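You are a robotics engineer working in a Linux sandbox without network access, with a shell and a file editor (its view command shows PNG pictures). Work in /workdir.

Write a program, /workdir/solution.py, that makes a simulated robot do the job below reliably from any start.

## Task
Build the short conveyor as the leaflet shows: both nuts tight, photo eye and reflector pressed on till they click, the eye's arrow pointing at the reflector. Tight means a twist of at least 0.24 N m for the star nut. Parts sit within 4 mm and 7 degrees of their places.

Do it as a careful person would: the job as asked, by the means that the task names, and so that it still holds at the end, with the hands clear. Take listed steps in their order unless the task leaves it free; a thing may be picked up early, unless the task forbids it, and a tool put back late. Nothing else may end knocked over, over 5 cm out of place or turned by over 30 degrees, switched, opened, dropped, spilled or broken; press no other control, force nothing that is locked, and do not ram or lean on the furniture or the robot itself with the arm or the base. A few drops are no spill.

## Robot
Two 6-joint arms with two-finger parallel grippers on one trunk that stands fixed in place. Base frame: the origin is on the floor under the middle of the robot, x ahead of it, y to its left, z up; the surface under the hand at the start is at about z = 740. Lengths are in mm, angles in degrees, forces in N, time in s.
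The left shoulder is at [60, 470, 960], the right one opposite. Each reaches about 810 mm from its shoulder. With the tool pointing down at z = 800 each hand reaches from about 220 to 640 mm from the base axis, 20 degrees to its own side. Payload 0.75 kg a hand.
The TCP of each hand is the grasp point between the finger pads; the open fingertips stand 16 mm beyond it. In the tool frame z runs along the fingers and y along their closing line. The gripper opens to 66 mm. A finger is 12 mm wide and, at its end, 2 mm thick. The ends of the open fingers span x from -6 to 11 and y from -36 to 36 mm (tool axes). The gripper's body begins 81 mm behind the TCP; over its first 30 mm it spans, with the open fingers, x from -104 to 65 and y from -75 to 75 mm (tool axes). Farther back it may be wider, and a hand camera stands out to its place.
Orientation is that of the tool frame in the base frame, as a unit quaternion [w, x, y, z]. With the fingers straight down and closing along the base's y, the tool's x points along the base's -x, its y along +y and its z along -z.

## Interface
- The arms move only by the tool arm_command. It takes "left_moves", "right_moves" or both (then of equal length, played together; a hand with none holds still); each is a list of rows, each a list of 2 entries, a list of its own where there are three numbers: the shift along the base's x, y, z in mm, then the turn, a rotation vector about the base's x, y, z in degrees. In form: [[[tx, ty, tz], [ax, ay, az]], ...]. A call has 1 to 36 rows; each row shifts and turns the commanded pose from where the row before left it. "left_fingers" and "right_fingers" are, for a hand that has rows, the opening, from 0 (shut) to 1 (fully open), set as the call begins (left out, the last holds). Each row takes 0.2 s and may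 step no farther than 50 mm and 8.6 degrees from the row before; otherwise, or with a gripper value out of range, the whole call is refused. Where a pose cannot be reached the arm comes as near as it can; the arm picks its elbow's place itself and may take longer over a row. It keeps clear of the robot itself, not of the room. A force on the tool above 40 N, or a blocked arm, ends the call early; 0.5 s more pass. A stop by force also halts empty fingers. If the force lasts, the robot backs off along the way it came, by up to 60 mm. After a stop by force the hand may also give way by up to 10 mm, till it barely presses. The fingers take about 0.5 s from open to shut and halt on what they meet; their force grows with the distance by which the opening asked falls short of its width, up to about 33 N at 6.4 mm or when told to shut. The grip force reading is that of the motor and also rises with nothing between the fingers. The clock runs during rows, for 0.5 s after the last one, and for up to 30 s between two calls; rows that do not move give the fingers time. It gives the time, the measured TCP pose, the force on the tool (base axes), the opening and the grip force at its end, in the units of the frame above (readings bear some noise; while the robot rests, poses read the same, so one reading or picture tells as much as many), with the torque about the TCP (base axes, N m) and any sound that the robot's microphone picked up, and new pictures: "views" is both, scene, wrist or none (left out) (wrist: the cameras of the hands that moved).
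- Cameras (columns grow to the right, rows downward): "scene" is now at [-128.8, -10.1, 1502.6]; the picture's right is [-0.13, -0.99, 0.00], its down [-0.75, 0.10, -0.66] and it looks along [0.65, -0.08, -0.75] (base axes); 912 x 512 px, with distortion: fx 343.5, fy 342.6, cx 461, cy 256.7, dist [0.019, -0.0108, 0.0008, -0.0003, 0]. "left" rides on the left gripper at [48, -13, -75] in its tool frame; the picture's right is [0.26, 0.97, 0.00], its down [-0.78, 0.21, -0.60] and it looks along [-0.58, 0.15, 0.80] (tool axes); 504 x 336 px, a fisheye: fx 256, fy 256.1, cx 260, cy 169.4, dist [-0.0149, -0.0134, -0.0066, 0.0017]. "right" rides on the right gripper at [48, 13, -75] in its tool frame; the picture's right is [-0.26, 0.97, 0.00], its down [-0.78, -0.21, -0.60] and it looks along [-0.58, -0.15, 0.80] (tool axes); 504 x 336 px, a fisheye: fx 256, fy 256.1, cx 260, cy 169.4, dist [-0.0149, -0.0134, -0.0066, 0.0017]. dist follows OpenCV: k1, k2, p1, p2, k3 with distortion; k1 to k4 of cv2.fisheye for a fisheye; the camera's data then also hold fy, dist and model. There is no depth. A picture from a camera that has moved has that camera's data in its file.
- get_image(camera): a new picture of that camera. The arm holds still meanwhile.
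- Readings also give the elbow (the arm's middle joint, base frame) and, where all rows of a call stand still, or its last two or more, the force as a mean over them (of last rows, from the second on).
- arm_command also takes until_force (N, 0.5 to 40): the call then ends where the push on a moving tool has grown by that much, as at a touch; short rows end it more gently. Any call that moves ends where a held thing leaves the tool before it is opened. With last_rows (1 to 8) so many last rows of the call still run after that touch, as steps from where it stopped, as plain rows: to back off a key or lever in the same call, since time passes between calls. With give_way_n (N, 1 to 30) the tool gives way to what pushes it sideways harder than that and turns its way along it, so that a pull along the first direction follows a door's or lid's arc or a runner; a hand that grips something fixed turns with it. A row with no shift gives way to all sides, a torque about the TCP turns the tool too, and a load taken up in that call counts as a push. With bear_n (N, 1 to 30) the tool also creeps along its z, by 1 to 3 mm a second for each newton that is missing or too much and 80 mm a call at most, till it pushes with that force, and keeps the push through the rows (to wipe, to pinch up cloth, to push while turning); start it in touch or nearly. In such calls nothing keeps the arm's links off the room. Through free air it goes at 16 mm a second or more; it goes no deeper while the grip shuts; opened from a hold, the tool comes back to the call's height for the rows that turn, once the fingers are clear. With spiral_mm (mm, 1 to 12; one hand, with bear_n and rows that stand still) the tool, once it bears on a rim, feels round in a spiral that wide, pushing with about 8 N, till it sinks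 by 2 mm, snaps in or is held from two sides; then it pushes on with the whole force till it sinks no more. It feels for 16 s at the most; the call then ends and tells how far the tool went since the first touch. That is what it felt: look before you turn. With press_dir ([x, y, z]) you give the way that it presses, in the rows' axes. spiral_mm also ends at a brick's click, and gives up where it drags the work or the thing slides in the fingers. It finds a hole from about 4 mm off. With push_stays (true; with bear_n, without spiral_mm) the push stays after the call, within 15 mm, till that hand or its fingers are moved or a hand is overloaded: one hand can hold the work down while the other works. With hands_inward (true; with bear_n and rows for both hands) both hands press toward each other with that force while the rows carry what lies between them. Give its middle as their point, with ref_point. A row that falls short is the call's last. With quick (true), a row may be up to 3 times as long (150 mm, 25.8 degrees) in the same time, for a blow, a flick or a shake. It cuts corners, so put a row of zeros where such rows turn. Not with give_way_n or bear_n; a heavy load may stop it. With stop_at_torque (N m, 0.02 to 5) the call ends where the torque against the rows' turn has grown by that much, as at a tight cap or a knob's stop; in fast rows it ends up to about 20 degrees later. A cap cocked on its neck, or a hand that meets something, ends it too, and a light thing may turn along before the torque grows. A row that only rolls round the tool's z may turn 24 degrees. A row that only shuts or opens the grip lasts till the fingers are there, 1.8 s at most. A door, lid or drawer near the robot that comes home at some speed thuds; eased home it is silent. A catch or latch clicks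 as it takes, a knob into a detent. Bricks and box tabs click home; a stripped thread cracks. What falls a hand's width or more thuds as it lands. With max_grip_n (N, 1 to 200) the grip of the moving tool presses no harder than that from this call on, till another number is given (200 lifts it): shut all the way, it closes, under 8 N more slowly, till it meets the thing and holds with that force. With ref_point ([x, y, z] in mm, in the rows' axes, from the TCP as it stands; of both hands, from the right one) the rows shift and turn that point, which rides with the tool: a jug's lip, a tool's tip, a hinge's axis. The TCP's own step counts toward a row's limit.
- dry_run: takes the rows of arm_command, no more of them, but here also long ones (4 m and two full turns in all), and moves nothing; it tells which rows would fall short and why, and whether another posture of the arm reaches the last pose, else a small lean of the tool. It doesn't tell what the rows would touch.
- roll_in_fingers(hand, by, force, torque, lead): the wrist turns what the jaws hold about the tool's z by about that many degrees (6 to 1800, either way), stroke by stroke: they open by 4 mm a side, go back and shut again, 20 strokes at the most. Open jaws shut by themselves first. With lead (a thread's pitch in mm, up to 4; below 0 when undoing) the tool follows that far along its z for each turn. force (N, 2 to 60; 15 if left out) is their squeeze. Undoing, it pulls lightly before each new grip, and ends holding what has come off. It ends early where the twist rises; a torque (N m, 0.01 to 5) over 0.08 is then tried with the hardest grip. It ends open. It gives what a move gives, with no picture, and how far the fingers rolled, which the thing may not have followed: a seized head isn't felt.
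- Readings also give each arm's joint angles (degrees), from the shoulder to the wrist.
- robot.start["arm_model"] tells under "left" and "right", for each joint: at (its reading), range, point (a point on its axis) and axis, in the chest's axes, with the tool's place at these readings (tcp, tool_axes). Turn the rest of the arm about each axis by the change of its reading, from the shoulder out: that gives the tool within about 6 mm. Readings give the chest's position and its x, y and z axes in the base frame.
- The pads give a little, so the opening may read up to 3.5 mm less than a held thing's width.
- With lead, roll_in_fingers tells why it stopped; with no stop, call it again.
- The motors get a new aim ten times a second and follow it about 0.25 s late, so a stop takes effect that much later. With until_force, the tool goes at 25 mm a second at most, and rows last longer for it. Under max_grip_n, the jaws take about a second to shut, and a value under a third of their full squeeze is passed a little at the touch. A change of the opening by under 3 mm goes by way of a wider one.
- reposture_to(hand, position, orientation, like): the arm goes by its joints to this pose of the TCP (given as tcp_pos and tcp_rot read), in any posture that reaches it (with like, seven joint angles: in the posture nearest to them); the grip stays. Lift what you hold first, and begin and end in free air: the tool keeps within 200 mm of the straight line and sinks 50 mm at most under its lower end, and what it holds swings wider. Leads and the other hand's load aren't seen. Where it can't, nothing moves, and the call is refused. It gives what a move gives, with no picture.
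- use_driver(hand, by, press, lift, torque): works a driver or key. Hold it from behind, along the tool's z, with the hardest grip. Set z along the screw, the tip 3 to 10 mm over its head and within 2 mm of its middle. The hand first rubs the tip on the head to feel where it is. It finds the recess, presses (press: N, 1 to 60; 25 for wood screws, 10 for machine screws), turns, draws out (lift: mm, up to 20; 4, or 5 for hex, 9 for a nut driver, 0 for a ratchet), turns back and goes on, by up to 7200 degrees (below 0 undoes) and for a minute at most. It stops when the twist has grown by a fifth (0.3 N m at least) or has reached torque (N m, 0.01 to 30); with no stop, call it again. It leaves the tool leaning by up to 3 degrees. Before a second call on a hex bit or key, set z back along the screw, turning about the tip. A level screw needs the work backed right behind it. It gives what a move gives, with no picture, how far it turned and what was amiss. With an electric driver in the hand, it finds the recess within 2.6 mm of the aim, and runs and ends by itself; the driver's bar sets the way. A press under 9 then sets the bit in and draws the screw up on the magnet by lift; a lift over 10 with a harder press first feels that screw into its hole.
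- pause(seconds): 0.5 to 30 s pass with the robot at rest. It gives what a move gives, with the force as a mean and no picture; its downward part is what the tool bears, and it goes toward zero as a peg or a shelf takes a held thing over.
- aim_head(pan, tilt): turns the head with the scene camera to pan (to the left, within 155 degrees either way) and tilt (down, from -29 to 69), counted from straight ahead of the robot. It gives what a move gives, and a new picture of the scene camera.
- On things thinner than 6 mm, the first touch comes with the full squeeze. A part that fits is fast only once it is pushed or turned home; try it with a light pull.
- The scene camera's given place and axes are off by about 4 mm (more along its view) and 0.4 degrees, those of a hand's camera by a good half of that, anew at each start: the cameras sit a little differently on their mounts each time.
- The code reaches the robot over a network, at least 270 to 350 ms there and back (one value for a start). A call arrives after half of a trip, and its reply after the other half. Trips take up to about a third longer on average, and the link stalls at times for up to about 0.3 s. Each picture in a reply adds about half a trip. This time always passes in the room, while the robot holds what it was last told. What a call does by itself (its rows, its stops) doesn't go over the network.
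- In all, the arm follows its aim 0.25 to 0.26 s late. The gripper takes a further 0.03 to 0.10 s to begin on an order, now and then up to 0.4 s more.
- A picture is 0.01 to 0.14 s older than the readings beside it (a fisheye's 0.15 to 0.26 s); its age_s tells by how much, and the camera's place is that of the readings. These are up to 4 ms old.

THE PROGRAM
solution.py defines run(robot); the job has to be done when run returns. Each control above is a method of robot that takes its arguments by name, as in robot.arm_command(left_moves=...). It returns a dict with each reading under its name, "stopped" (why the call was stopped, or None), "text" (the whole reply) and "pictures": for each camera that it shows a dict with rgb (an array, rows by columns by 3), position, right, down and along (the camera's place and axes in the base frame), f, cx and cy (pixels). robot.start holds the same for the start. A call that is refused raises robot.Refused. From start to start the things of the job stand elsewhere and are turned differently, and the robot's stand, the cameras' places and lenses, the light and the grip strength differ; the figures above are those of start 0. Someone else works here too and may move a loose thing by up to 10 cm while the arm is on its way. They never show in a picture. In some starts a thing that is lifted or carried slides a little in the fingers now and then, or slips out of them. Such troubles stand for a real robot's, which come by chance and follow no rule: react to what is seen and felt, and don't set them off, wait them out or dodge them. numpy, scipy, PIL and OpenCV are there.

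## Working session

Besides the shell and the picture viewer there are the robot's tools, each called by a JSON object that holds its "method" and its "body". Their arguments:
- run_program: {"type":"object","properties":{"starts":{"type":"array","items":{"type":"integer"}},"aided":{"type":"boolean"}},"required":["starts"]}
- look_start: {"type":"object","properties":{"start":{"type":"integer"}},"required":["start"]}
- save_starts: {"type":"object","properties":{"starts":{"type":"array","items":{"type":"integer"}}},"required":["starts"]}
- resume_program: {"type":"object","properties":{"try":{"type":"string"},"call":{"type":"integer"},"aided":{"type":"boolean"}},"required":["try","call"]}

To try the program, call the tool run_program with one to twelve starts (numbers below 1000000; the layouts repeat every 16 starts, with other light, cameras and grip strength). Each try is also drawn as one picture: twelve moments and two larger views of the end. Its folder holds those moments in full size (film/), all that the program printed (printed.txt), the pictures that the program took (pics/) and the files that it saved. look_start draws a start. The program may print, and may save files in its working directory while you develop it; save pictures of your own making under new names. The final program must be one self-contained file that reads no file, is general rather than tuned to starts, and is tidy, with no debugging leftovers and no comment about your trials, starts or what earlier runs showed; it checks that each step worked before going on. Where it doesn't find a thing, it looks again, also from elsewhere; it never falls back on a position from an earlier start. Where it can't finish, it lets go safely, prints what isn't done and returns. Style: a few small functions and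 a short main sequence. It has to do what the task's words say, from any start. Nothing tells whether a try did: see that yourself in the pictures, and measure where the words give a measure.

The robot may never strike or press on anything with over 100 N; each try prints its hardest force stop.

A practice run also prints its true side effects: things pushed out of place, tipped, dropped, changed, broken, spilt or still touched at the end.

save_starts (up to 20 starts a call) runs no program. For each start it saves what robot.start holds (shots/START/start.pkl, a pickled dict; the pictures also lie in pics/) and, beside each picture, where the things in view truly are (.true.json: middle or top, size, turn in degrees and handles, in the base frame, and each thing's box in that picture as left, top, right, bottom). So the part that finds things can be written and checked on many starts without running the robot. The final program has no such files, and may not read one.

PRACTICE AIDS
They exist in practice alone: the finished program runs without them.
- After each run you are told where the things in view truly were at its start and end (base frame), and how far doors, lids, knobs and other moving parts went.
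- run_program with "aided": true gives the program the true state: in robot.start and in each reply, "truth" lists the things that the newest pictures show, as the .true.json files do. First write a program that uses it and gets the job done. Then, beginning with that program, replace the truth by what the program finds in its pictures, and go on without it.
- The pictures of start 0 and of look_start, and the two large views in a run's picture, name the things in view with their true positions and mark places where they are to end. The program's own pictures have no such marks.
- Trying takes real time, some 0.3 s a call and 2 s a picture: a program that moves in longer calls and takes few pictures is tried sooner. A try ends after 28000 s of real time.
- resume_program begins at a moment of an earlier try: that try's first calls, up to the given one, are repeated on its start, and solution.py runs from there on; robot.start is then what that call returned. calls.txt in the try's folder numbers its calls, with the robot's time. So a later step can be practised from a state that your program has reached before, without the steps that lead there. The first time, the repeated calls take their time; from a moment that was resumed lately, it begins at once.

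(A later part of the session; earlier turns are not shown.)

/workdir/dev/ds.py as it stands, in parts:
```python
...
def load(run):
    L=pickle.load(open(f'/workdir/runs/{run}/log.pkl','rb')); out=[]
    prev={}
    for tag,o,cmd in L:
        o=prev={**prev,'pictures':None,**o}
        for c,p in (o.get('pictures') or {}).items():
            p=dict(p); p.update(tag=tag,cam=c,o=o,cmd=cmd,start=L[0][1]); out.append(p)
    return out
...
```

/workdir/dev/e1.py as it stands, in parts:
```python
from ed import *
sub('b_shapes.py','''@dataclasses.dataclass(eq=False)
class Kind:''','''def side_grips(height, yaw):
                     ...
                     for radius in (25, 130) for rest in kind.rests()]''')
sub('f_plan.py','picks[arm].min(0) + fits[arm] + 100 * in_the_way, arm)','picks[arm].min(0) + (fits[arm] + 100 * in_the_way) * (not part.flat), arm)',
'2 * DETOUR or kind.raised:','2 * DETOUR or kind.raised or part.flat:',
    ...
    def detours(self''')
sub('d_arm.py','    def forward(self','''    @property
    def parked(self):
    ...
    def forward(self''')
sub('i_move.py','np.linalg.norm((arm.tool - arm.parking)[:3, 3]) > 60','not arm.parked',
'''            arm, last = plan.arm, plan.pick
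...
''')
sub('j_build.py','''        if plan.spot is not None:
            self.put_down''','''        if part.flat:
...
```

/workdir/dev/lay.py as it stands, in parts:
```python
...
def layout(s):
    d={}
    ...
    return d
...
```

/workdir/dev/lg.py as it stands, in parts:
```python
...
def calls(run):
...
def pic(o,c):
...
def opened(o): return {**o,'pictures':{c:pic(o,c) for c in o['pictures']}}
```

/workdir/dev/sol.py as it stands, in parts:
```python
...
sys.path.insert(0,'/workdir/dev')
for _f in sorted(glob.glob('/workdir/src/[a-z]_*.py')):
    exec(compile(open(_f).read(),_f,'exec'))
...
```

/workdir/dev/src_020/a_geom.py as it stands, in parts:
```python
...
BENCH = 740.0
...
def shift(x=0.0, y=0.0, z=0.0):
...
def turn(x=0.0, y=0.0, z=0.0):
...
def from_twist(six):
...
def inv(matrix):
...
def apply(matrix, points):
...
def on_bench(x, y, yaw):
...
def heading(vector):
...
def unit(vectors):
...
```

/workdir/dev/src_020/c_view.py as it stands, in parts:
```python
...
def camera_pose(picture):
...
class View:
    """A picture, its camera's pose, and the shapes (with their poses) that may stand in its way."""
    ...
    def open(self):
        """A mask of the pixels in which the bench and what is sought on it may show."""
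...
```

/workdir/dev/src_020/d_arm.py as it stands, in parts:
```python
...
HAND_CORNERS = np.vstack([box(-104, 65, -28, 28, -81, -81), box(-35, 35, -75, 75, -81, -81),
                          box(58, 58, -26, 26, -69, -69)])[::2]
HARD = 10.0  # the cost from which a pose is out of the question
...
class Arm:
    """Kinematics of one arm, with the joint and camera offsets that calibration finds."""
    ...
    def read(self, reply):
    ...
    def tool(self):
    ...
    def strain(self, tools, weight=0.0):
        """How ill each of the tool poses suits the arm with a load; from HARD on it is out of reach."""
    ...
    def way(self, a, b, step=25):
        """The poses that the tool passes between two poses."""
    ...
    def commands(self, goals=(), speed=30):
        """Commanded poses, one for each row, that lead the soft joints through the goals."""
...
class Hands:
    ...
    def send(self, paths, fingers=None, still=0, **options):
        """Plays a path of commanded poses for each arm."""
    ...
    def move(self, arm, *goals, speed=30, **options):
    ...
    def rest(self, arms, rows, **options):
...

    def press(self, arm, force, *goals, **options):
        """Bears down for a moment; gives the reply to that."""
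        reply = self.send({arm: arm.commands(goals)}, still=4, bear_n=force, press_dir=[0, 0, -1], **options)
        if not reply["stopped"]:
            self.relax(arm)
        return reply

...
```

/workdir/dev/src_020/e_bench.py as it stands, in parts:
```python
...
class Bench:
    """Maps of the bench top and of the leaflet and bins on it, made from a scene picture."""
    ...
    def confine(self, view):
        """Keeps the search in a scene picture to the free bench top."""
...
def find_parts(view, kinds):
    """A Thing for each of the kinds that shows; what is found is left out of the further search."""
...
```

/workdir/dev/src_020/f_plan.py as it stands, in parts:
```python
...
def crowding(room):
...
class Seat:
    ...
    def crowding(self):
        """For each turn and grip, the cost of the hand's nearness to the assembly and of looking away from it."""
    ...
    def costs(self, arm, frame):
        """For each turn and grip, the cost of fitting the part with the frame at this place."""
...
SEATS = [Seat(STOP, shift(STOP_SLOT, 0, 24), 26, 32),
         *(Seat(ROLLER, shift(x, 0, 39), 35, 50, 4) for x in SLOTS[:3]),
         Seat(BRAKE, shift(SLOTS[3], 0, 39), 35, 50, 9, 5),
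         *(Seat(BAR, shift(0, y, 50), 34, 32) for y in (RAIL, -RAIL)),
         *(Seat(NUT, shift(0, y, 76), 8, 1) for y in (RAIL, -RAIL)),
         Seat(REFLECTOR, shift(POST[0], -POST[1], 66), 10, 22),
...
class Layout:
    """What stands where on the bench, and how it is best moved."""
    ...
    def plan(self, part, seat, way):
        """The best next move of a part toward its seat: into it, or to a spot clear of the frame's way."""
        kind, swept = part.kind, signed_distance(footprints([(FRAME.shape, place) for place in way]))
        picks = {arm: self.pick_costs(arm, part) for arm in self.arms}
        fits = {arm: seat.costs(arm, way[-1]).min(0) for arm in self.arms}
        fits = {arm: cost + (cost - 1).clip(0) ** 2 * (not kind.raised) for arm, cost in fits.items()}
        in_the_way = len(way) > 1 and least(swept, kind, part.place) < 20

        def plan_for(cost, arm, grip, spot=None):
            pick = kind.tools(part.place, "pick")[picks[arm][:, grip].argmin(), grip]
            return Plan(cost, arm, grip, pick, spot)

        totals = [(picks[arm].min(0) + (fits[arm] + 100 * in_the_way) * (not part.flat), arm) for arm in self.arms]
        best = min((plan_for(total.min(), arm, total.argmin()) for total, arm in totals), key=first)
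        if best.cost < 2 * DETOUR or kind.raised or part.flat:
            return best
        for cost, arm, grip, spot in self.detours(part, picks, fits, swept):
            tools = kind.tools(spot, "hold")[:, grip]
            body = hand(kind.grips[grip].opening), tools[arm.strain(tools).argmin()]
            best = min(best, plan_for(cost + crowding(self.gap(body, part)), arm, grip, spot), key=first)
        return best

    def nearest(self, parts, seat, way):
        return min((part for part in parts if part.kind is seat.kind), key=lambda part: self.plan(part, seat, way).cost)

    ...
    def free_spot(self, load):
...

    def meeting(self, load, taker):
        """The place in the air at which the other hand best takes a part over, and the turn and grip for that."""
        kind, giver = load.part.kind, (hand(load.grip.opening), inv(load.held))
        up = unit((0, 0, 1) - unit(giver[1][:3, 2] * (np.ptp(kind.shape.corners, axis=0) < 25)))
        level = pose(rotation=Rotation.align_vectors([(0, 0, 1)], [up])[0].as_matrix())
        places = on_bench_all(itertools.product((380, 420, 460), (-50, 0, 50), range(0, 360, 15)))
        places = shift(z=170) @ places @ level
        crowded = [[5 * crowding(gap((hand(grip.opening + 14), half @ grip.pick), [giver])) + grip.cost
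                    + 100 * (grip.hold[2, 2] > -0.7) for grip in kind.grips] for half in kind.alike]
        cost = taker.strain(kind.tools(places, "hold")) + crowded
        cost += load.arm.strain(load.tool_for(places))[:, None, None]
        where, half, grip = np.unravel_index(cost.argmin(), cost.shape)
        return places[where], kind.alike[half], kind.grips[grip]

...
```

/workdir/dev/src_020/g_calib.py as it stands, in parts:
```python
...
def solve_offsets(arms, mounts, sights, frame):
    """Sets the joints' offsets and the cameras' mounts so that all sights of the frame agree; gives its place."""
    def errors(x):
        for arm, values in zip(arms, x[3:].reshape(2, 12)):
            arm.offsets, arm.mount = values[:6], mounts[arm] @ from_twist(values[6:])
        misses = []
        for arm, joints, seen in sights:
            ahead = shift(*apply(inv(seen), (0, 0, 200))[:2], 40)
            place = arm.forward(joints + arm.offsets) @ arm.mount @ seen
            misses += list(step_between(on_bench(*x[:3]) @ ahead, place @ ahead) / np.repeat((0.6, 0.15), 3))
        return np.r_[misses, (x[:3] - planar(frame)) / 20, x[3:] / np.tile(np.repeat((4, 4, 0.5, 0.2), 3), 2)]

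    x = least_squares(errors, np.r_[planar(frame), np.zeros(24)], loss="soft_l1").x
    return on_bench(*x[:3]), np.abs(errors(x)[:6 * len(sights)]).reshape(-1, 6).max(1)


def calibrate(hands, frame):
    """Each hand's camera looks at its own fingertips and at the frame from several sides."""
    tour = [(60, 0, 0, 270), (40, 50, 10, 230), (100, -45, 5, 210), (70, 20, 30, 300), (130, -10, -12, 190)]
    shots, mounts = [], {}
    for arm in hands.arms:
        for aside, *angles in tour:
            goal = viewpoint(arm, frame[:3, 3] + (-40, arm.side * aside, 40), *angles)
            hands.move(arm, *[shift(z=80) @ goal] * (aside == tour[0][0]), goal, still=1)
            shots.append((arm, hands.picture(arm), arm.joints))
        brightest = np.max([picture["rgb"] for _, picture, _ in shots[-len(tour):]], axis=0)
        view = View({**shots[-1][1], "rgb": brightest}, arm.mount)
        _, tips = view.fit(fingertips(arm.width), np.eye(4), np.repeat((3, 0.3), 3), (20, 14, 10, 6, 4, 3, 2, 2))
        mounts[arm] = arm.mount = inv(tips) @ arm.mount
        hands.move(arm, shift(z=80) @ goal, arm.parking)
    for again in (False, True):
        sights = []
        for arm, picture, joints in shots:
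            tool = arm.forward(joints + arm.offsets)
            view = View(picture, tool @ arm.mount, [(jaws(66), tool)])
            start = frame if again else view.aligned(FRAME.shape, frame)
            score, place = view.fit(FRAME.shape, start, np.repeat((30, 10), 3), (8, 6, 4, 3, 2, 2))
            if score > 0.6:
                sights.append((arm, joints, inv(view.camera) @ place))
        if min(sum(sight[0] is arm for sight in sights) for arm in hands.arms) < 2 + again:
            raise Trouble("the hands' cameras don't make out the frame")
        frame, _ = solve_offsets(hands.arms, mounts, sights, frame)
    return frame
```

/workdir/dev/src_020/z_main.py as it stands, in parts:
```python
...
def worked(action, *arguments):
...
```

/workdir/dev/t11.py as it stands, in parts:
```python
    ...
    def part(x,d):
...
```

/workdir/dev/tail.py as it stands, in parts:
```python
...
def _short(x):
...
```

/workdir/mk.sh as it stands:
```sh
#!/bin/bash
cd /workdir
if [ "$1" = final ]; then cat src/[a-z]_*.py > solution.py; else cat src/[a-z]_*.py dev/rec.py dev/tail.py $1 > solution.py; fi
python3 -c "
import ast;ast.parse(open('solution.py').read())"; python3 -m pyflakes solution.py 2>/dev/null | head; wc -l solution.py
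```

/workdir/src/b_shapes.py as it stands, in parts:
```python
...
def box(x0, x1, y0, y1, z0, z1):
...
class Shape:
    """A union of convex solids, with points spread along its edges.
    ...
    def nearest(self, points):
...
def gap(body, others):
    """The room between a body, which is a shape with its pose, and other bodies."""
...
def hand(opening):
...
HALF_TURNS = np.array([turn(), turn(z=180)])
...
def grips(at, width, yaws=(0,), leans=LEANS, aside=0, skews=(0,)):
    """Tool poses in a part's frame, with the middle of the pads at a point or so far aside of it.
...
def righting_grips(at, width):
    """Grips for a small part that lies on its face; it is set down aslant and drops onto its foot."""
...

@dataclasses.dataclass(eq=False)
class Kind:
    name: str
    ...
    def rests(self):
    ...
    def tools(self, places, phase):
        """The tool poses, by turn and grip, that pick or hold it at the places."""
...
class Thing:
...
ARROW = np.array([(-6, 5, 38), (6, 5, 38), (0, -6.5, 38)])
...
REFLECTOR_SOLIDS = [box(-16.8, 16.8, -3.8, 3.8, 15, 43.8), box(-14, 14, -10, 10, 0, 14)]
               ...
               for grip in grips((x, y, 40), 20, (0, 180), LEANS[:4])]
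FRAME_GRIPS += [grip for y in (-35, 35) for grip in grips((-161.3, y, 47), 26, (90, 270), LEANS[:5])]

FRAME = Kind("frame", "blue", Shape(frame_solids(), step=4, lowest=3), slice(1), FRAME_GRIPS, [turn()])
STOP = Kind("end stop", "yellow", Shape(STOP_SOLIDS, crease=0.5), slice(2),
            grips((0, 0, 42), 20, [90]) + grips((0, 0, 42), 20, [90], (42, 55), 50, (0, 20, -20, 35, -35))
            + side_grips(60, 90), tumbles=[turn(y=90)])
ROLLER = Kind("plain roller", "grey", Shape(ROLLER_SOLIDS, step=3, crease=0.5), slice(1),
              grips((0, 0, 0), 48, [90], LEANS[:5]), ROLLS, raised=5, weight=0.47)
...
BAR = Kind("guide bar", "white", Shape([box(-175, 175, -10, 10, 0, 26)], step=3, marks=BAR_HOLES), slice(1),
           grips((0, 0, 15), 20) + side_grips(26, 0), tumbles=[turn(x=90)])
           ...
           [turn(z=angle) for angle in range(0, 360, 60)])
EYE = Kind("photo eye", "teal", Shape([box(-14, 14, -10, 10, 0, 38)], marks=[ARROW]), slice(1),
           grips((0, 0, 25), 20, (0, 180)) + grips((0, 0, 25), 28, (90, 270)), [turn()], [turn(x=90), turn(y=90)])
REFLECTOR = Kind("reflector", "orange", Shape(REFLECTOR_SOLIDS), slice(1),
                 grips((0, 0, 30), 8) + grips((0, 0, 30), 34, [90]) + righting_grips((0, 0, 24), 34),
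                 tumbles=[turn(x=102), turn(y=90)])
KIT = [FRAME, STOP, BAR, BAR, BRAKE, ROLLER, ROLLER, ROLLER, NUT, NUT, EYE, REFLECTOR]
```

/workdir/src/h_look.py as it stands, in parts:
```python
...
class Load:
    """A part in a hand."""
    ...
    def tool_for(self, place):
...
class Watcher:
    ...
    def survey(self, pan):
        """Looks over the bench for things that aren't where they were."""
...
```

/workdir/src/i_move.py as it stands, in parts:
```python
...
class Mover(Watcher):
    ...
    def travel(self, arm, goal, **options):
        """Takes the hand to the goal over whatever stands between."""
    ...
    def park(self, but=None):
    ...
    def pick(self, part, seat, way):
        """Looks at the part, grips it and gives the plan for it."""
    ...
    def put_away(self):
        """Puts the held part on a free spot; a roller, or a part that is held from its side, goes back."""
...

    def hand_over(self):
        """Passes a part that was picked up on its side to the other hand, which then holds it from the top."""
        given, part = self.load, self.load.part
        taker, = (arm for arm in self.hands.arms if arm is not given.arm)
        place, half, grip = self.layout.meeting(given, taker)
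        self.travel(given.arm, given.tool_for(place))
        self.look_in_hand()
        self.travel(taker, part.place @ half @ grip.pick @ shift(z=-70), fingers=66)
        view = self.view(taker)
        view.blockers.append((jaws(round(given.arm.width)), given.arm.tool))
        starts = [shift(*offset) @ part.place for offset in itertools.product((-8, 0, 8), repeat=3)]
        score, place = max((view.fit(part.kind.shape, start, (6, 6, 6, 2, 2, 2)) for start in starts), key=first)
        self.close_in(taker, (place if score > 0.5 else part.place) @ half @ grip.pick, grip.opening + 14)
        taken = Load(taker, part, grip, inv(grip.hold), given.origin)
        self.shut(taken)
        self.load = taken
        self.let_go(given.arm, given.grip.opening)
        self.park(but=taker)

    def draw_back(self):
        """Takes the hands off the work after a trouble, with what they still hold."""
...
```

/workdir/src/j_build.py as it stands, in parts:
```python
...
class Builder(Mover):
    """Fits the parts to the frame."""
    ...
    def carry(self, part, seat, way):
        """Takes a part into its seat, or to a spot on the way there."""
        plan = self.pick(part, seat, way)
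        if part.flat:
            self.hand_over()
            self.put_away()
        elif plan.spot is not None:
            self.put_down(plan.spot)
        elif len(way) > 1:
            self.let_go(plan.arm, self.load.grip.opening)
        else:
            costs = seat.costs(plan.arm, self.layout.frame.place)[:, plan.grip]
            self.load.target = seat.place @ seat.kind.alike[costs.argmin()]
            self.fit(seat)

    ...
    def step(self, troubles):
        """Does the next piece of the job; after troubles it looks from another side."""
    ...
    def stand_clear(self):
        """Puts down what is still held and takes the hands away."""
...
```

View /workdir/runs/021_start152/film.png

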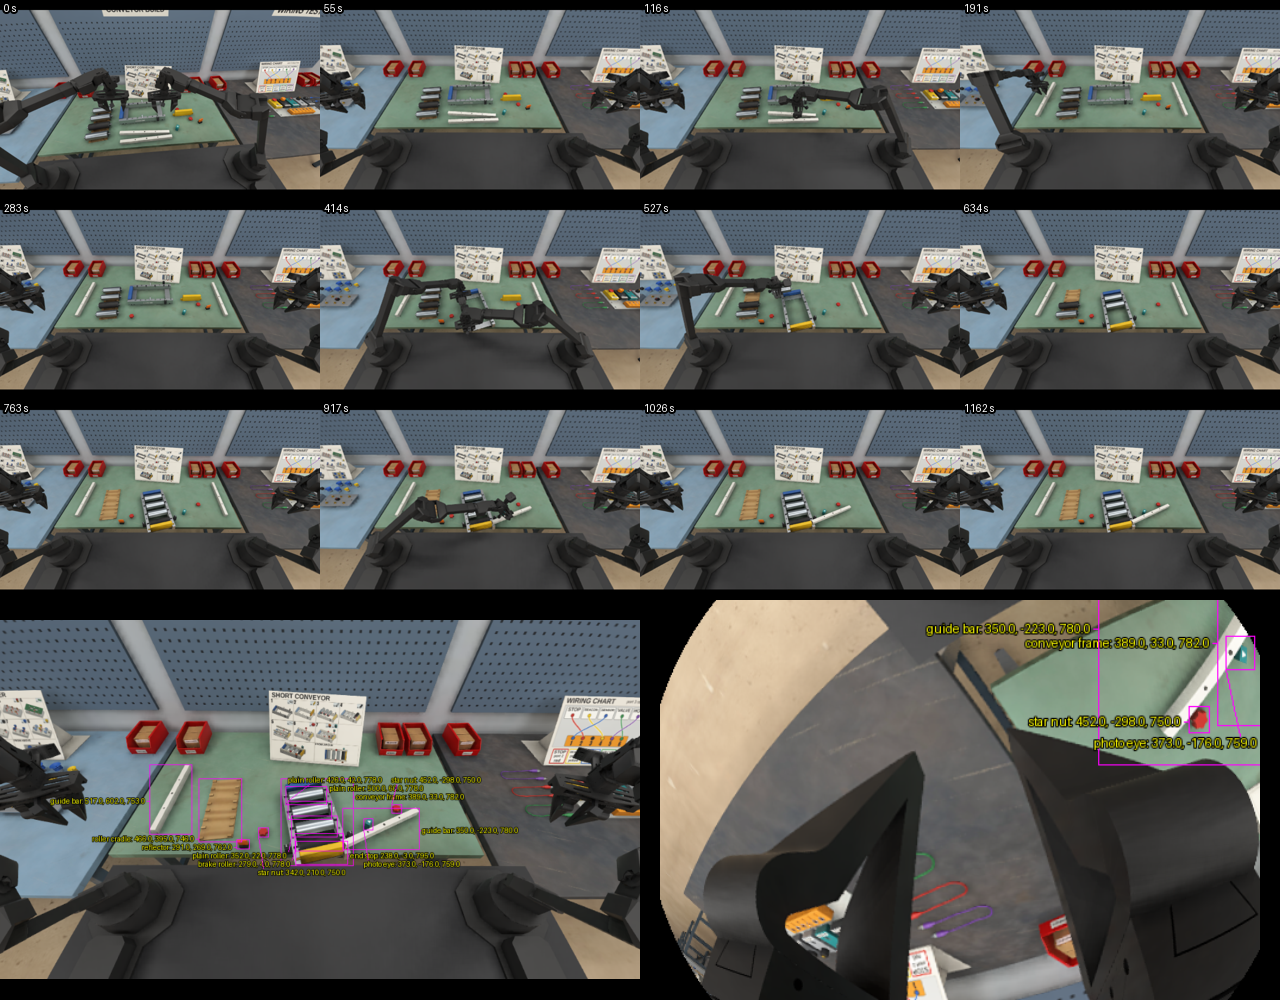

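```bash
cd /workdir && sed -n 758,767p runs/021_start152/dev.txt | cut -c1-170; awk 'NR>771' runs/021_start152/dev.txt | grep -E ">look_at |T guide|>carry|>shut|!shut|<pick|>close_in" | head -24 | sed -E 's/ +/ /g' | cut -c1-170; cat dev/lg.py
```

```text
  <pick plan(1.9 right g6 [ 521.1 -480.3  765.2 -179.6   10. ] None)
  >fit #357 t777 seat5
   >line_up #357 t777 [  0.  82.  50. 180.   0.] 37
    >outlook #357 t777 [ 409.   -48.   864.9 -166.1   10. ]
    <outlook [ 369.    -8.   864.9 -166.1   10. ]
    >travel #357 t777 right [ 369.    -8.   864.9 -166.1   10. ]
     ~ #358 heard: thud
     . #358 z144 err [-0.6  0.1 -1.1  0.3 -0.2  0.2] F [ 1. -1. -8.] w 6.1 Mz 0.02 
     ~ #359 stopped in row 1 (right hand): the held thing left the tool; the commanded pose is now the measured one
     !travel stopped in row 1 (right hand): the held thing left the tool; the commanded pose is now the measured one
 >carry #363 t790 guide bar[ 522.7 -480.4 741.3 0.4 0.3] seat5 
 >look_at #364 t796 right guide bar[ 522.7 -480.4 741.3 0.4 0.3]
 T guide bar est-true [-2.9 -1.6 1. ] yaw 4.5 true -175 tilt 90 [ 524. -515. 750.]
 >look_at #366 t802 right guide bar[ 520.1 -503.7 751. 4.5 89.9]
 T guide bar est-true [-3.9 -1.9 1.6] yaw 4.6 true -175 tilt 90 [ 524. -515. 750.]
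 >close_in #367 t803 right [ 476.7 -520.4 762.5 -175.4 10. ] 42
 >shut #371 t809 
 <pick plan(1.5 right g23 [ 476.7 -520.4 762.5 -175.4 10. ] None)
 T guide bar est-true [ 1.2 -1.2 0.4] yaw -59.8 true -59 tilt 45 [385. 57. 920.]
 >close_in #377 t827 left [391. 63.6 927.3 134.8 49.3] 50
 >shut #380 t832 
 T guide bar est-true [ 3.3 -2.5 0.6] yaw -0.4 true 0 tilt 0 [564. 242. 782.]
 >carry #394 t870 guide bar[570. 240. 740. 0. 0.] seat5 
 >look_at #395 t879 left guide bar[570. 240. 740. 0. 0.]
 T guide bar est-true [ 2.7 -1.7 0.7] yaw -0.1 true 0 tilt 0 [568. 242. 753.]
 >look_at #397 t882 left guide bar[570.7 240.3 740.7 -0.1 0.1]
 T guide bar est-true [ 2.1 -1.7 1.1] yaw -0.1 true 0 tilt 0 [568. 242. 753.]
 >close_in #398 t883 left [565.6 240.3 763.8 179.7 29.9] 36
 >shut #402 t889 
 <pick plan(153.4 left g8 [565.6 240.3 763.8 179.7 29.9] [ 370. -300. 120.])
 T guide bar est-true [-1.6 1.3 0.7] yaw -63.2 true -63 tilt 6 [ 338. -226. 824.]
 >carry #416 t925 guide bar[ 370. -300. 740. -60. 0.] seat5 
 >look_at #417 t935 right guide bar[ 370. -300. 740. -60. 0.]
 T guide bar est-true [ 1.5 -8.7 -30.3] yaw -63.1 true -63 tilt 9 [ 339. -230. 780.]
import pickle,cv2,numpy as np
def calls(run):
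    f=open(f'/workdir/runs/{run}/log.pkl','rb'); out=[]
    while True:
        try: out.append(pickle.load(f))
        except Exception: return out
def pic(o,c):
    p=dict(o['pictures'][c])
    if p['rgb'].ndim<3: p['rgb']=cv2.imdecode(p['rgb'],1)
    return p
def opened(o): return {**o,'pictures':{c:pic(o,c) for c in o['pictures']}}
```

```bash
cd /workdir && cp -r src dev/src_021 && cat dev/x_top.py dev/t65.py; ls dev/x_*
```

```text
_S=int(_os.getcwd().split('start')[-1]); _top={140:[9,10],141:[9,10],142:[9]}.get(_S,[]); _ft=Builder.fit
def _ft2(self,seat):
    if SEATS.index(seat) in _top:
        _top.remove(SEATS.index(seat)); load=self.load; arm=load.arm; spot=on_bench(*planar(load.origin))
        self.hands.rest([arm],3,fingers=load.grip.opening); self.load=None; self.hands.move(arm,shift(z=60)@arm.tool)
        s=min((1,-1),key=lambda s:arm.strain(spot@turn(z=90-90*s)@shift(z=50)@DOWN)); T=spot@turn(z=90-90*s)
        d=1 if _S%2 else -1
        self.hands.move(arm,T@shift(0,-25*d,100)@DOWN,fingers=0); self.hands.reach(arm,T@shift(0,-25*d,50)@DOWN,2)
        self.hands.move(arm,T@shift(0,14*d,52)@DOWN,speed=6); self.hands.move(arm,T@shift(0,14*d,110)@DOWN)
        raise Trouble('TEST topple')
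    return _ft(self,seat)
Builder.fit=_ft2
exec(open('/workdir/dev/sol.py').read())
C=calls('020_start121'); arms=[Arm(h,opened(C[0][4])) for h in('left','right')]
for n in (135,139,147):
    cam,place,P,sc,tag,_=pickle.load(open(f'/workdir/runs/020_start121/ov/{n:04d}_0.pkl','rb'))
    v=View(pic(C[n][4],'right'),cam)
    print([round(v.fit(REFLECTOR.shape,v.settle(REFLECTOR,v.find(REFLECTOR,P[:2,3],130,[r])[1])[1],(5,5,2,.5,.5,4),(8,6,4,3,2,2))[0],2) for r in REFLECTOR.rests()])
p=pic([c for c in C if c[2]=='aim_head'][0][4],'scene'); v=View(p,camera_pose(p)); b=Bench(v); b.confine(v); th=find_parts(v,KIT)
lay=Layout(arms,b,th); lay.frame.place=lay.stand; lay.fitted=9
for kind,seat,xy in ((REFLECTOR,9,(330,400)),(EYE,10,(420,-350))):
  for yaw in range(0,360,60):
    t=Thing(kind,on_bench(*xy,yaw)@kind.rests()[1]); lay.parts=[t]; pl=lay.plan(t,SEATS[seat],[lay.frame.place])
    print(kind.name,yaw,'%.1f'%pl.cost,pl.arm.name,pl.grip,'lean %.0f'%np.degrees(np.arccos(-pl.pick[2,2])),'strain %.1f'%pl.arm.strain(pl.pick),'gap %.1f'%b.gap((hand(50),pl.pick)),None if pl.spot is None else (planar(pl.spot),'%.1f'%b.gap((hand(50),pl.spot@kind.grips[pl.grip].hold))))
dev/x_collect.py
dev/x_drag.py
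dev/x_nut.py
dev/x_top.py
```

```bash
cd /workdir && cat > /tmp/e.py <<'EOF'
def sub(f,a,b):
    f='/workdir/src/'+f; s=open(f).read(); assert s.count(a)==1,(f,a,s.count(a)); open(f,'w').write(s.replace(a,b))
sub('b_shapes.py','''@dataclasses.dataclass(eq=False)
class Kind:''','''def turning_grips(at, width, yaws):
    """Grips from above for a small part that lies on its side."""
    return [grip._replace(cost=0) for grip in grips(at, width, yaws, [90], aside=3)]


@dataclasses.dataclass(eq=False)
class Kind:''')
sub('b_shapes.py','''EYE = Kind("photo eye", "teal", Shape([box(-14, 14, -10, 10, 0, 38)], marks=[ARROW]), slice(1),
           grips((0, 0, 25), 20, (0, 180)) + grips((0, 0, 25), 28, (90, 270)), [turn()], [turn(x=90), turn(y=90)])
REFLECTOR = Kind("reflector", "orange", Shape(REFLECTOR_SOLIDS), slice(1),
                 grips((0, 0, 30), 8) + grips((0, 0, 30), 34, [90]) + righting_grips((0, 0, 24), 34),
                 tumbles=[turn(x=102), turn(y=90)])
''','''EYE = Kind("photo eye", "teal", Shape([box(-14, 14, -10, 10, 0, 38)], marks=[ARROW]), slice(1), EYE_GRIPS, [turn()],
           tumbles=[turn(x=90), turn(y=90)])
REFLECTOR = Kind("reflector", "orange", Shape(REFLECTOR_SOLIDS), slice(1), REFLECTOR_GRIPS,
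                 tumbles=[turn(x=102), turn(y=90)])
''')
sub('b_shapes.py','''LEANS[:5])]

FRAME = ''','''LEANS[:5])]
EYE_GRIPS = [grip for sort in (grips, turning_grips) for width, yaws in ((20, (0, 180)), (28, (90, 270)))
             for grip in sort((0, 0, 25), width, yaws)]
REFLECTOR_GRIPS = grips((0, 0, 30), 8) + grips((0, 0, 30), 34, [90]) + righting_grips((0, 0, 24), 34)
REFLECTOR_GRIPS += turning_grips((0, 0, 30), 8, [0]) + turning_grips((0, 0, 21), 34, [90])

FRAME = ''')
sub('f_plan.py','(cost - 1).clip(0) ** 2','(cost - 1).clip(0, 6) ** 2')
sub('f_plan.py','''            best = min(best, plan_for(cost + crowding(self.gap(body, part)), arm, grip, spot), key=first)
        return best
''','''            best = min(best, plan_for(cost + crowding(self.gap(body, part)), arm, grip, spot), key=first)
        if part.place[2, 2] < 0.5:
            best = min(best, *(plan_for(*self.turning(part, arm, picks[arm].min(0))) for arm in self.arms), key=first)
        return best
''')
sub('f_plan.py','''    def meeting(self, load, taker):''','''    def turning(self, part, arm, picks):
        """The (cost, arm, grip, spot) for laying a toppled part so that the arm can then stand it up."""
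        kind, grip, (spots, free) = part.kind, picks.argmin(), self.spots(part)
        spots = spots[:, None] @ HALF_TURNS @ inv(on_bench(*apply(part.place, (0, 0, 20))[:2], 0)) @ part.place
        righting = [each.hold[2, 2] < -0.5 for each in kind.grips]
        cost = (arm.strain(kind.tools(spots, "pick")) + [each.cost for each in kind.grips]).min(-2)
        cost = cost[..., righting].min(-1) + cost[..., grip] + 200 / free[:, None]
        return 3 * HARD + picks[grip], arm, grip, spots[np.unravel_index(cost.argmin(), cost.shape)]

    def meeting(self, load, taker, from_top):''')
sub('f_plan.py','up = unit((0, 0, 1) - unit(','up = unit((0, 0, from_top) - unit(')
sub('f_plan.py','''        crowded = [[5 * crowding(gap((hand(grip.opening + 14), half @ grip.pick), [giver])) + grip.cost
                    + 100 * (grip.hold[2, 2] > -0.7) for grip in kind.grips] for half in kind.alike]
        cost = taker.strain(kind.tools(places, "hold")) + crowded
''','''        crowded = [[5 * crowding(gap((hand(grip.opening + 14), half @ grip.pick), [giver])) for grip in kind.grips]
                   for half in kind.alike]
        unsuited = [grip.cost + 100 * (abs(grip.hold[2, 2] + from_top) > 0.3) for grip in kind.grips]
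        cost = taker.strain(kind.tools(places, "hold")) + crowded + unsuited
''')
sub('i_move.py','''    def hand_over(self):
        """Passes a part that was picked up on its side to the other hand, which then holds it from the top."""''',
'''    def hand_over(self, from_top):
        """Passes a long part that is held from its side to the other hand, which takes it by its top or side."""''')
sub('i_move.py','self.layout.meeting(given, taker)','self.layout.meeting(given, taker, from_top)')
sub('j_build.py','''            self.hand_over()
''','''            if seat.kind is BAR and plan.arm is min(self.hands.arms, key=lambda arm: seat.costs(arm, way[-1]).min()):
                self.hand_over(from_top=False)
            self.hand_over(from_top=True)
''')
sub('g_calib.py','''    return on_bench(*x[:3]), np.abs(errors(x)[:6 * len(sights)]).reshape(-1, 6).max(1)
''','''    adopt(x)
    return on_bench(*x[:3])
''')
sub('g_calib.py','''    def errors(x):
        for arm, values in zip(arms, x[3:].reshape(2, 12)):
            arm.offsets, arm.mount = values[:6], mounts[arm] @ from_twist(values[6:])
        misses = []
''','''    def adopt(x):
        for arm, values in zip(arms, x[3:].reshape(2, 12)):
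            arm.offsets, arm.mount = values[:6], mounts[arm] @ from_twist(values[6:])

    def errors(x):
        adopt(x)
        misses = []
''')
sub('g_calib.py','frame, _ = solve_offsets','frame = solve_offsets')
sub('d_arm.py','def press(self, arm, force, *goals, **options):','def press(self, arm, force, **options):')
sub('d_arm.py','self.send({arm: arm.commands(goals)}, still=4, bear_n=force','self.rest([arm], 4, bear_n=force')
EOF
python3 /tmp/e.py && cat > dev/t66.py <<'EOF'
exec(open('/workdir/dev/sol.py').read())
C=calls('020_start121'); arms=[Arm(h,opened(C[0][4])) for h in('left','right')]
p=pic([c for c in C if c[2]=='aim_head'][0][4],'scene'); v=View(p,camera_pose(p)); b=Bench(v); b.confine(v); th=find_parts(v,KIT)
lay=Layout(arms,b,th); lay.frame.place=lay.stand; lay.fitted=9
def show(pl): return '%.1f %s g%d lean %.0f strain %.1f low %.0f -> %s'%(pl.cost,pl.arm.name,pl.grip,np.degrees(np.arccos(-pl.pick[2,2])),pl.arm.strain(pl.pick),apply(pl.pick,HAND_CORNERS)[:,2].min()-BENCH,None if pl.spot is None else np.r_[pl.spot[:3,3],heading(pl.spot[:3,2]),pl.spot[2,2]].round())
for kind,seat,xy,r in ((REFLECTOR,9,(330,400),1),(EYE,10,(420,-350),1),(EYE,10,(350,-250),2)):
  for yaw in range(0,360,90):
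    t=Thing(kind,on_bench(*xy,yaw)@kind.rests()[r]); lay.parts=[t]; print(kind.name,r,'top',round(heading(t.place[:3,2])))
    for k in range(3):
        pl=lay.plan(t,SEATS[seat],[lay.frame.place])
        if pl.spot is None and k: break
        print('   ',show(pl))
        if pl.spot is None: break
        t.place=pl.spot
lay.fitted=5
for g in (19,22,23,26):
    gr=BAR.grips[g]; L=Load(arms[1],Thing(BAR,None),gr,inv(gr.hold),None)
    for ft,tk in ((False,0),(True,1)):
        P,h,g2=lay.meeting(L,arms[tk],ft); T=P@h@g2.hold
        print(g,ft,[i for i,x in enumerate(BAR.grips) if x is g2],'strain %.1f %.1f'%(L.arm.strain(L.tool_for(P)),arms[tk].strain(T)),'gap %.0f'%gap((hand(56),T),[(hand(42),L.tool_for(P))]),P[:3,3],'angle %.0f'%np.degrees(np.arccos(T[:3,2]@L.tool_for(P)[:3,2])))
        L=Load(arms[tk],L.part,g2,inv(g2.hold),None)
EOF
python3 -c "
exec(open('dev/sol.py').read()); print(len(BAR.grips))"; python3 dev/t66.py
```

```text
27
reflector 1 top -90
    13.1 left g23 lean 42 strain 2.0 low 9 -> [395. 450. 740.   0.   1.]
reflector 1 top 0
    13.0 left g23 lean 42 strain 2.0 low 9 -> [395. 450. 740.   0.   1.]
reflector 1 top 90
    13.1 left g23 lean 42 strain 2.0 low 9 -> [395. 450. 740.   0.   1.]
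reflector 1 top 180
    68.6 left g26 lean 12 strain 18.6 low 76 -> [360. 433. 753.  60.  -0.]
    13.1 left g23 lean 42 strain 2.0 low 9 -> [395. 480. 740.   0.   1.]
photo eye 1 top -90
    14.9 right g43 lean 35 strain 1.5 low 24 -> [ 445. -390.  740.    0.    1.]
photo eye 1 top 0
    14.7 right g43 lean 35 strain 1.4 low 24 -> [ 445. -390.  740.    0.    1.]
photo eye 1 top 90
    14.9 right g43 lean 35 strain 1.5 low 24 -> [ 445. -390.  740.    0.    1.]
photo eye 1 top 180
    30.4 right g48 lean 0 strain 0.1 low 91 -> [ 505. -433.  750. -120.    0.]
    15.0 right g43 lean 35 strain 1.6 low 24 -> [ 520. -480.  740.    0.    1.]
photo eye 2 top 0
    9.7 right g10 lean 35 strain 1.4 low 28 -> [ 470. -300.  740.    0.    1.]
photo eye 2 top 90
    14.4 right g12 lean 48 strain 3.6 low 23 -> [ 370. -300.  740.    0.    1.]
photo eye 2 top 180
    30.1 right g46 lean 0 strain 0.1 low 95 -> [ 505. -433.  754. -120.    0.]
    9.8 right g10 lean 35 strain 1.6 low 28 -> [ 470. -390.  740.    0.    1.]
photo eye 2 top -90
    11.7 right g10 lean 35 strain 3.4 low 28 -> [ 470. -300.  740.    0.    1.]
19 False [24] strain 2.2 0.4 gap 20 [380. -50. 910.] angle 62
19 True [6] strain 2.7 2.4 gap 20 [380.  50. 910.] angle 93
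22 False [26] strain 0.5 2.1 gap 20 [380. -50. 910.] angle 52
22 True [5] strain 5.3 2.3 gap 20 [380.   0. 910.] angle 90
23 False [19] strain 0.2 2.3 gap 7 [380.   0. 910.] angle 52
23 True [6] strain 5.4 2.4 gap 20 [380.   0. 910.] angle 97
26 False [22] strain 2.1 0.5 gap 20 [380.  50. 910.] angle 52
26 True [7] strain 2.4 2.6 gap 19 [380.  50. 910.] angle 93
```

```bash
cd /workdir && cat > /tmp/e.py <<'EOF'
def sub(f,a,b):
    f='/workdir/src/'+f; s=open(f).read(); assert s.count(a)==1,(f,a,s.count(a)); open(f,'w').write(s.replace(a,b))
sub('b_shapes.py','grips(at, width, yaws, [90], aside=3)','grips(at, width, yaws, (90, 110), aside=3)')
EOF
python3 /tmp/e.py && cat > dev/x_rec.py <<'EOF'

_S=int(_os.getcwd().split('start')[-1])
def _state(b,part):
    T=[t for t in b.hands.reply.get('truth') or [] if part.kind.name in t['name']]
    if not T: return 'unseen'
    t=min(T,key=lambda t:np.linalg.norm(t['centre']-part.place[:3,3])); return f"{np.array(t['centre'])} yaw {t['yaw']} tilt {t['tilt']} | est {_short(part.place)} top {heading(part.place[:3,2]):.0f}"
def _topple(b,part,seat):
    lay=b.layout; b.pick(part,seat,[lay.stand]); load=b.load; arm=load.arm; spot=lay.free_spot(load); rng=np.random.default_rng(_S)
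    opts=[shift(z=28)@spot@turn(z=z)@turn(x=s*52)@a for z in ([0] if part.kind is BAR else range(0,360,30)) for s in(1,-1) for a in part.kind.alike]
    P=min(opts,key=lambda P:arm.strain(load.tool_for(P))+(0 if part.kind is BAR else 4*P[0,2]*(_S%2)+3*rng.random()))
    b.travel(arm,load.tool_for(shift(z=40)@P)); b.hands.move(arm,load.tool_for(P),speed=8); b.hands.rest([arm],3,fingers=66); b.load=None
    b.hands.move(arm,arm.tool@shift(z=-50)); b.park()
def _run(robot):
    b=Builder(robot); b.step(0); lay=b.layout
    for k in ((5,6)[_S%2],9,10):
        seat=SEATS[k]; b.park(); b.survey(0); part=lay.nearest(lay.parts,seat,[lay.stand])
        if not worked(_topple,b,part,seat): b.draw_back()
        for n in range(4):
            if b.load: b.put_away()
            b.park(); b.survey(0); st=_state(b,part); print(seat.kind.name,st)
            if ' tilt 0 ' in st or ' tilt 0.0 ' in st: break
            def go():
                way=[lay.stand,lay.stand]; b.carry(part,seat,way)
            if not worked(go): b.draw_back()
    b.stand_clear()
EOF
./mk.sh dev/x_rec.py
```

```text
1894 solution.py
```

{"method": "run_program", "body": {"starts": [160,161,163,166], "aided": true}}

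```text
start 160: the program ran to its end; ended at 399 s after 146 calls; force stops 0; side effects: none; picture: runs/022_start160/film.png
truly, at the start (base frame, mm): conveyor frame middle [544.0, -78.0, 782.0], turned -88.0 degrees; plain roller middle [367.0, 273.0, 769.0], turned -3.0 degrees; plain roller middle [526.0, 263.0, 769.0], turned -3.0 degrees; plain roller middle [606.0, 259.0, 769.0], turned -3.0 degrees; brake roller middle [446.0, 268.0, 769.0], turned -3.0 degrees; end stop middle [562.0, -453.0, 770.0], turned 79.0 degrees; guide bar middle [297.0, -46.0, 753.0], turned -89.0 degrees; guide bar middle [349.0, -112.0, 753.0], turned 90.0 degrees; star nut middle [473.0, -308.0, 750.0], turned -145.0 degrees; star nut middle [553.0, -306.0, 750.0], turned -129.0 degrees; photo eye middle [306.0, -379.0, 759.0], turned 30.0 degrees; reflector middle [318.0, -445.0, 762.0], turned 81.0 degrees; roller cradle middle [486.0, 266.0, 746.0], turned -93.0 degrees
truly, at the end (base frame, mm): conveyor frame middle [544.0, -78.0, 782.0], turned -88.0 degrees; plain roller middle [367.0, 273.0, 769.0], turned -3.0 degrees; plain roller middle [526.0, 263.0, 769.0], turned -3.0 degrees; plain roller middle [606.0, 259.0, 769.0], turned -3.0 degrees; brake roller middle [446.0, 268.0, 769.0], turned -3.0 degrees; end stop middle [562.0, -453.0, 770.0], turned 79.0 degrees; guide bar middle [285.0, -54.0, 753.0], turned -90.0 degrees; guide bar middle [365.0, -106.0, 753.0], turned 88.0 degrees; star nut middle [473.0, -308.0, 750.0], turned -145.0 degrees; star nut middle [553.0, -306.0, 750.0], turned -129.0 degrees; photo eye middle [439.0, -570.0, 750.0], turned 148.0 degrees; reflector middle [318.0, -445.0, 762.0], turned 81.0 degrees
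guide bar [285. -54. 753.] yaw -90.0 tilt 0 | est [300.9 -49.4 741.3  90.9   0.1] top 72
Trouble: the reflector isn't where it was
reflector [ 318. -445.  762.] yaw 81.0 tilt 0 | est [ 324.2 -443.7  740.    98.     0. ] top -127
photo eye [ 426. -592.  750.] yaw 60.0 tilt 90 | est [ 417.4 -576.5  740.   -23.6    0. ] top 168
photo eye [ 412. -569.  750.] yaw -1.0 tilt 90 | est [ 420.1 -590.   748.8 -179.7   90. ] top 90
photo eye [ 438. -569.  750.] yaw 149.0 tilt 90 | est [ 455.3 -552.9  748.1  -31.1   90. ] top -121
photo eye [ 413. -570.  750.] yaw -1.0 tilt 90 | est [ 419.6 -590.   747.8  178.9   90. ] top 89
sim 399 cpu 62

start 161: the program ran to its end; ended at 347 s after 111 calls; force stops 1, the hardest at 40 N; side effects: none; picture: runs/022_start161/film.png
truly, at the start (base frame, mm): conveyor frame middle [512.0, 47.0, 782.0], turned -88.0 degrees; plain roller middle [425.0, 383.0, 769.0], turned 4.0 degrees; plain roller middle [584.0, 396.0, 769.0], turned 4.0 degrees; plain roller middle [664.0, 402.0, 769.0], turned 4.0 degrees; brake roller middle [504.0, 390.0, 769.0], turned 4.0 degrees; end stop middle [653.0, -296.0, 770.0], turned 148.0 degrees; guide bar middle [302.0, 69.0, 753.0], turned -88.0 degrees; guide bar middle [351.0, 14.0, 753.0], turned -88.0 degrees; star nut middle [436.0, -217.0, 750.0], turned -5.0 degrees; star nut middle [525.0, -202.0, 750.0], turned -173.0 degrees; photo eye middle [304.0, -257.0, 759.0], turned -46.0 degrees; reflector middle [418.0, -281.0, 762.0], turned -67.0 degrees; roller cradle middle [544.0, 393.0, 746.0], turned -86.0 degrees
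truly, at the end (base frame, mm): conveyor frame middle [512.0, 46.0, 782.0], turned -88.0 degrees; plain roller middle [425.0, 383.0, 769.0], turned 4.0 degrees; plain roller middle [584.0, 396.0, 769.0], turned 4.0 degrees; plain roller middle [664.0, 402.0, 769.0], turned 4.0 degrees; brake roller middle [504.0, 390.0, 769.0], turned 4.0 degrees; end stop middle [653.0, -296.0, 770.0], turned 148.0 degrees; guide bar middle [291.0, 59.0, 753.0], turned -90.0 degrees; guide bar middle [351.0, 14.0, 753.0], turned -88.0 degrees; star nut middle [436.0, -217.0, 750.0], turned -5.0 degrees; star nut middle [525.0, -202.0, 750.0], turned -173.0 degrees; photo eye middle [310.0, -256.0, 759.0], turned -150.0 degrees; reflector middle [372.0, -364.0, 748.0], turned -120.0 degrees
Trouble: stopped in row 4 (left hand): the force on the tool passed its limit at 40 N (the readings are from after the stop); the commanded pose is now the measured one
guide bar [291.  59. 753.] yaw -90.0 tilt 0 | est [295.  60. 740. -90.   0.] top 0
reflector [ 372. -364.  748.] yaw -120.0 tilt 102 | est [ 377.8 -334.5  756.8  -46.5   90. ] top -128
Trouble: the reflector isn't where it was
reflector [ 372. -364.  748.] yaw -120.0 tilt 102 | est [ 377.8 -334.5  756.8  -46.5   90. ] top -128
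Trouble: the reflector isn't where it was
reflector [ 372. -364.  748.] yaw -120.0 tilt 102 | est [ 377.8 -334.5  756.8  -46.5   90. ] top -128
Trouble: the reflector isn't where it was
reflector [ 372. -364.  748.] yaw -120.0 tilt 102 | est [ 377.8 -334.5  756.8  -46.5   90. ] top -128
Trouble: the reflector isn't where it was
photo eye [ 310. -256.  759.] yaw -150.0 tilt 0 | est [ 306.5 -259.4  739.1  -46.3    0. ] top 151
sim 347 cpu 50

start 163: the program ran to its end; ended at 558 s after 199 calls; force stops 0; side effects: none; picture: runs/022_start163/film.png
truly, at the start (base frame, mm): conveyor frame middle [527.0, 35.0, 782.0], turned -89.0 degrees; plain roller middle [400.0, 388.0, 769.0], turned -4.0 degrees; plain roller middle [560.0, 377.0, 769.0], turned -4.0 degrees; plain roller middle [640.0, 372.0, 769.0], turned -4.0 degrees; brake roller middle [480.0, 383.0, 769.0], turned -4.0 degrees; end stop middle [696.0, -314.0, 770.0], turned -136.0 degrees; guide bar middle [309.0, -37.0, 753.0], turned -87.0 degrees; guide bar middle [360.0, 14.0, 753.0], turned -91.0 degrees; star nut middle [368.0, -229.0, 750.0], turned 88.0 degrees; star nut middle [466.0, -290.0, 750.0], turned -156.0 degrees; photo eye middle [535.0, -234.0, 759.0], turned 68.0 degrees; reflector middle [357.0, -302.0, 762.0], turned 29.0 degrees; roller cradle middle [520.0, 380.0, 746.0], turned -94.0 degrees
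truly, at the end (base frame, mm): conveyor frame middle [527.0, 35.0, 782.0], turned -89.0 degrees; plain roller middle [400.0, 388.0, 769.0], turned -4.0 degrees; plain roller middle [560.0, 377.0, 769.0], turned -4.0 degrees; plain roller middle [640.0, 372.0, 769.0], turned -4.0 degrees; brake roller middle [480.0, 383.0, 769.0], turned -4.0 degrees; end stop middle [696.0, -314.0, 770.0], turned -136.0 degrees; guide bar middle [301.0, -40.0, 753.0], turned -84.0 degrees; guide bar middle [376.0, 37.0, 753.0], turned 90.0 degrees; star nut middle [368.0, -229.0, 750.0], turned 88.0 degrees; star nut middle [466.0, -290.0, 750.0], turned -156.0 degrees; photo eye middle [455.0, -475.0, 750.0], turned 91.0 degrees; reflector middle [318.0, 215.0, 762.0], turned 151.0 degrees
guide bar [376.  37. 753.] yaw 90.0 tilt 0 | est [375.   28.1 740.   89.9   0. ] top -178
reflector [ 354. -371.  748.] yaw -105.0 tilt 102 | est [ 352.2 -310.5  739.3   27.8    0. ] top 60
Trouble: the reflector isn't where it was
reflector [ 354. -371.  748.] yaw -105.0 tilt 102 | est [ 352.2 -310.5  739.3   27.8    0. ] top 60
reflector [ 429. -476.  748.] yaw -15.0 tilt 102 | est [ 425.2 -461.1  752.   -15.4   78. ] top -105
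reflector [318. 215. 762.] yaw 151.0 tilt 0 | est [320. 210. 740. -30.   0.] top 0
photo eye [ 554. -346.  750.] yaw -150.0 tilt 90 | est [ 564.2 -370.8  750.1 -145.7   90. ] top 124
photo eye [ 452. -475.  750.] yaw 91.0 tilt 90 | est [ 425.  -480.1  749.1   90.2   90. ] top 0
photo eye [ 431. -476.  750.] yaw 60.0 tilt 90 | est [ 402.7 -470.   748.1 -119.9   89.9] top -30
photo eye [ 432. -475.  750.] yaw 121.0 tilt 90 | est [ 402.7 -490.   747.5  -59.9   89.9] top 30
sim 557 cpu 74

start 166: the program ran to its end; ended at 591 s after 212 calls; force stops 1, the hardest at 49 N; side effects: none; picture: runs/022_start166/film.png
truly, at the start (base frame, mm): conveyor frame middle [470.0, 30.0, 782.0], turned -90.0 degrees; plain roller middle [317.0, 381.0, 769.0], turned -8.0 degrees; plain roller middle [476.0, 357.0, 769.0], turned -8.0 degrees; plain roller middle [555.0, 346.0, 769.0], turned -8.0 degrees; brake roller middle [396.0, 369.0, 769.0], turned -8.0 degrees; end stop middle [642.0, -82.0, 770.0], turned -174.0 degrees; guide bar middle [273.0, -68.0, 753.0], turned 91.0 degrees; guide bar middle [317.0, 11.0, 753.0], turned -90.0 degrees; star nut middle [469.0, -221.0, 750.0], turned -160.0 degrees; star nut middle [512.0, -335.0, 750.0], turned -105.0 degrees; photo eye middle [350.0, -224.0, 759.0], turned 155.0 degrees; reflector middle [368.0, -348.0, 762.0], turned 6.0 degrees; roller cradle middle [436.0, 363.0, 746.0], turned -98.0 degrees
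truly, at the end (base frame, mm): conveyor frame middle [470.0, 30.0, 782.0], turned -90.0 degrees; plain roller middle [317.0, 381.0, 769.0], turned -8.0 degrees; plain roller middle [476.0, 357.0, 769.0], turned -8.0 degrees; plain roller middle [555.0, 346.0, 769.0], turned -8.0 degrees; brake roller middle [396.0, 369.0, 769.0], turned -8.0 degrees; end stop middle [642.0, -82.0, 770.0], turned -174.0 degrees; guide bar middle [273.0, -68.0, 753.0], turned 91.0 degrees; guide bar middle [471.0, -459.0, 753.0], turned -178.0 degrees; star nut middle [469.0, -221.0, 750.0], turned -160.0 degrees; star nut middle [512.0, -335.0, 750.0], turned -105.0 degrees; photo eye middle [374.0, -211.0, 759.0], turned -60.0 degrees; reflector middle [342.0, -332.0, 748.0], turned -151.0 degrees; roller cradle middle [436.0, 363.0, 746.0], turned -98.0 degrees
guide bar [273. -68. 753.] yaw 91.0 tilt 0 | est [314.7  13.5 740.8  89.8   0.1] top 134
reflector [ 338. -318.  748.] yaw -151.0 tilt 102 | est [ 322.1 -297.9  740.1   55.9    0. ] top -40
Trouble: stopped in row 1 (right hand): the force on the tool passed its limit at 49 N (the readings are from after the stop); the commanded pose is now the measured one
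reflector [ 338. -315.  748.] yaw -151.0 tilt 102 | est [ 350.1 -331.9  753.  -150.8   78. ] top 119
reflector [ 342. -332.  748.] yaw -151.0 tilt 102 | est [ 354.6 -347.1  753.  -150.7   78. ] top 119
Trouble: the reflector isn't where it was
reflector [ 342. -332.  748.] yaw -151.0 tilt 102 | est [ 354.6 -347.1  753.  -150.7   78. ] top 119
photo eye [ 398. -240.  754.] yaw -35.0 tilt 90 | est [ 391.5 -235.6  739.9  127.2    0. ] top -138
photo eye [ 371. -213.  759.] yaw -60.0 tilt 180 | est [ 370. -210.  740.  120.    0.] top 0
photo eye [ 371. -214.  759.] yaw -60.0 tilt 180 | est [ 370.7 -209.6  739.4  -59.5    0. ] top -174
photo eye [ 372. -212.  759.] yaw -60.0 tilt 180 | est [ 371.2 -209.5  738.9  -59.7    0.1] top -156
sim 591 cpu 82
```

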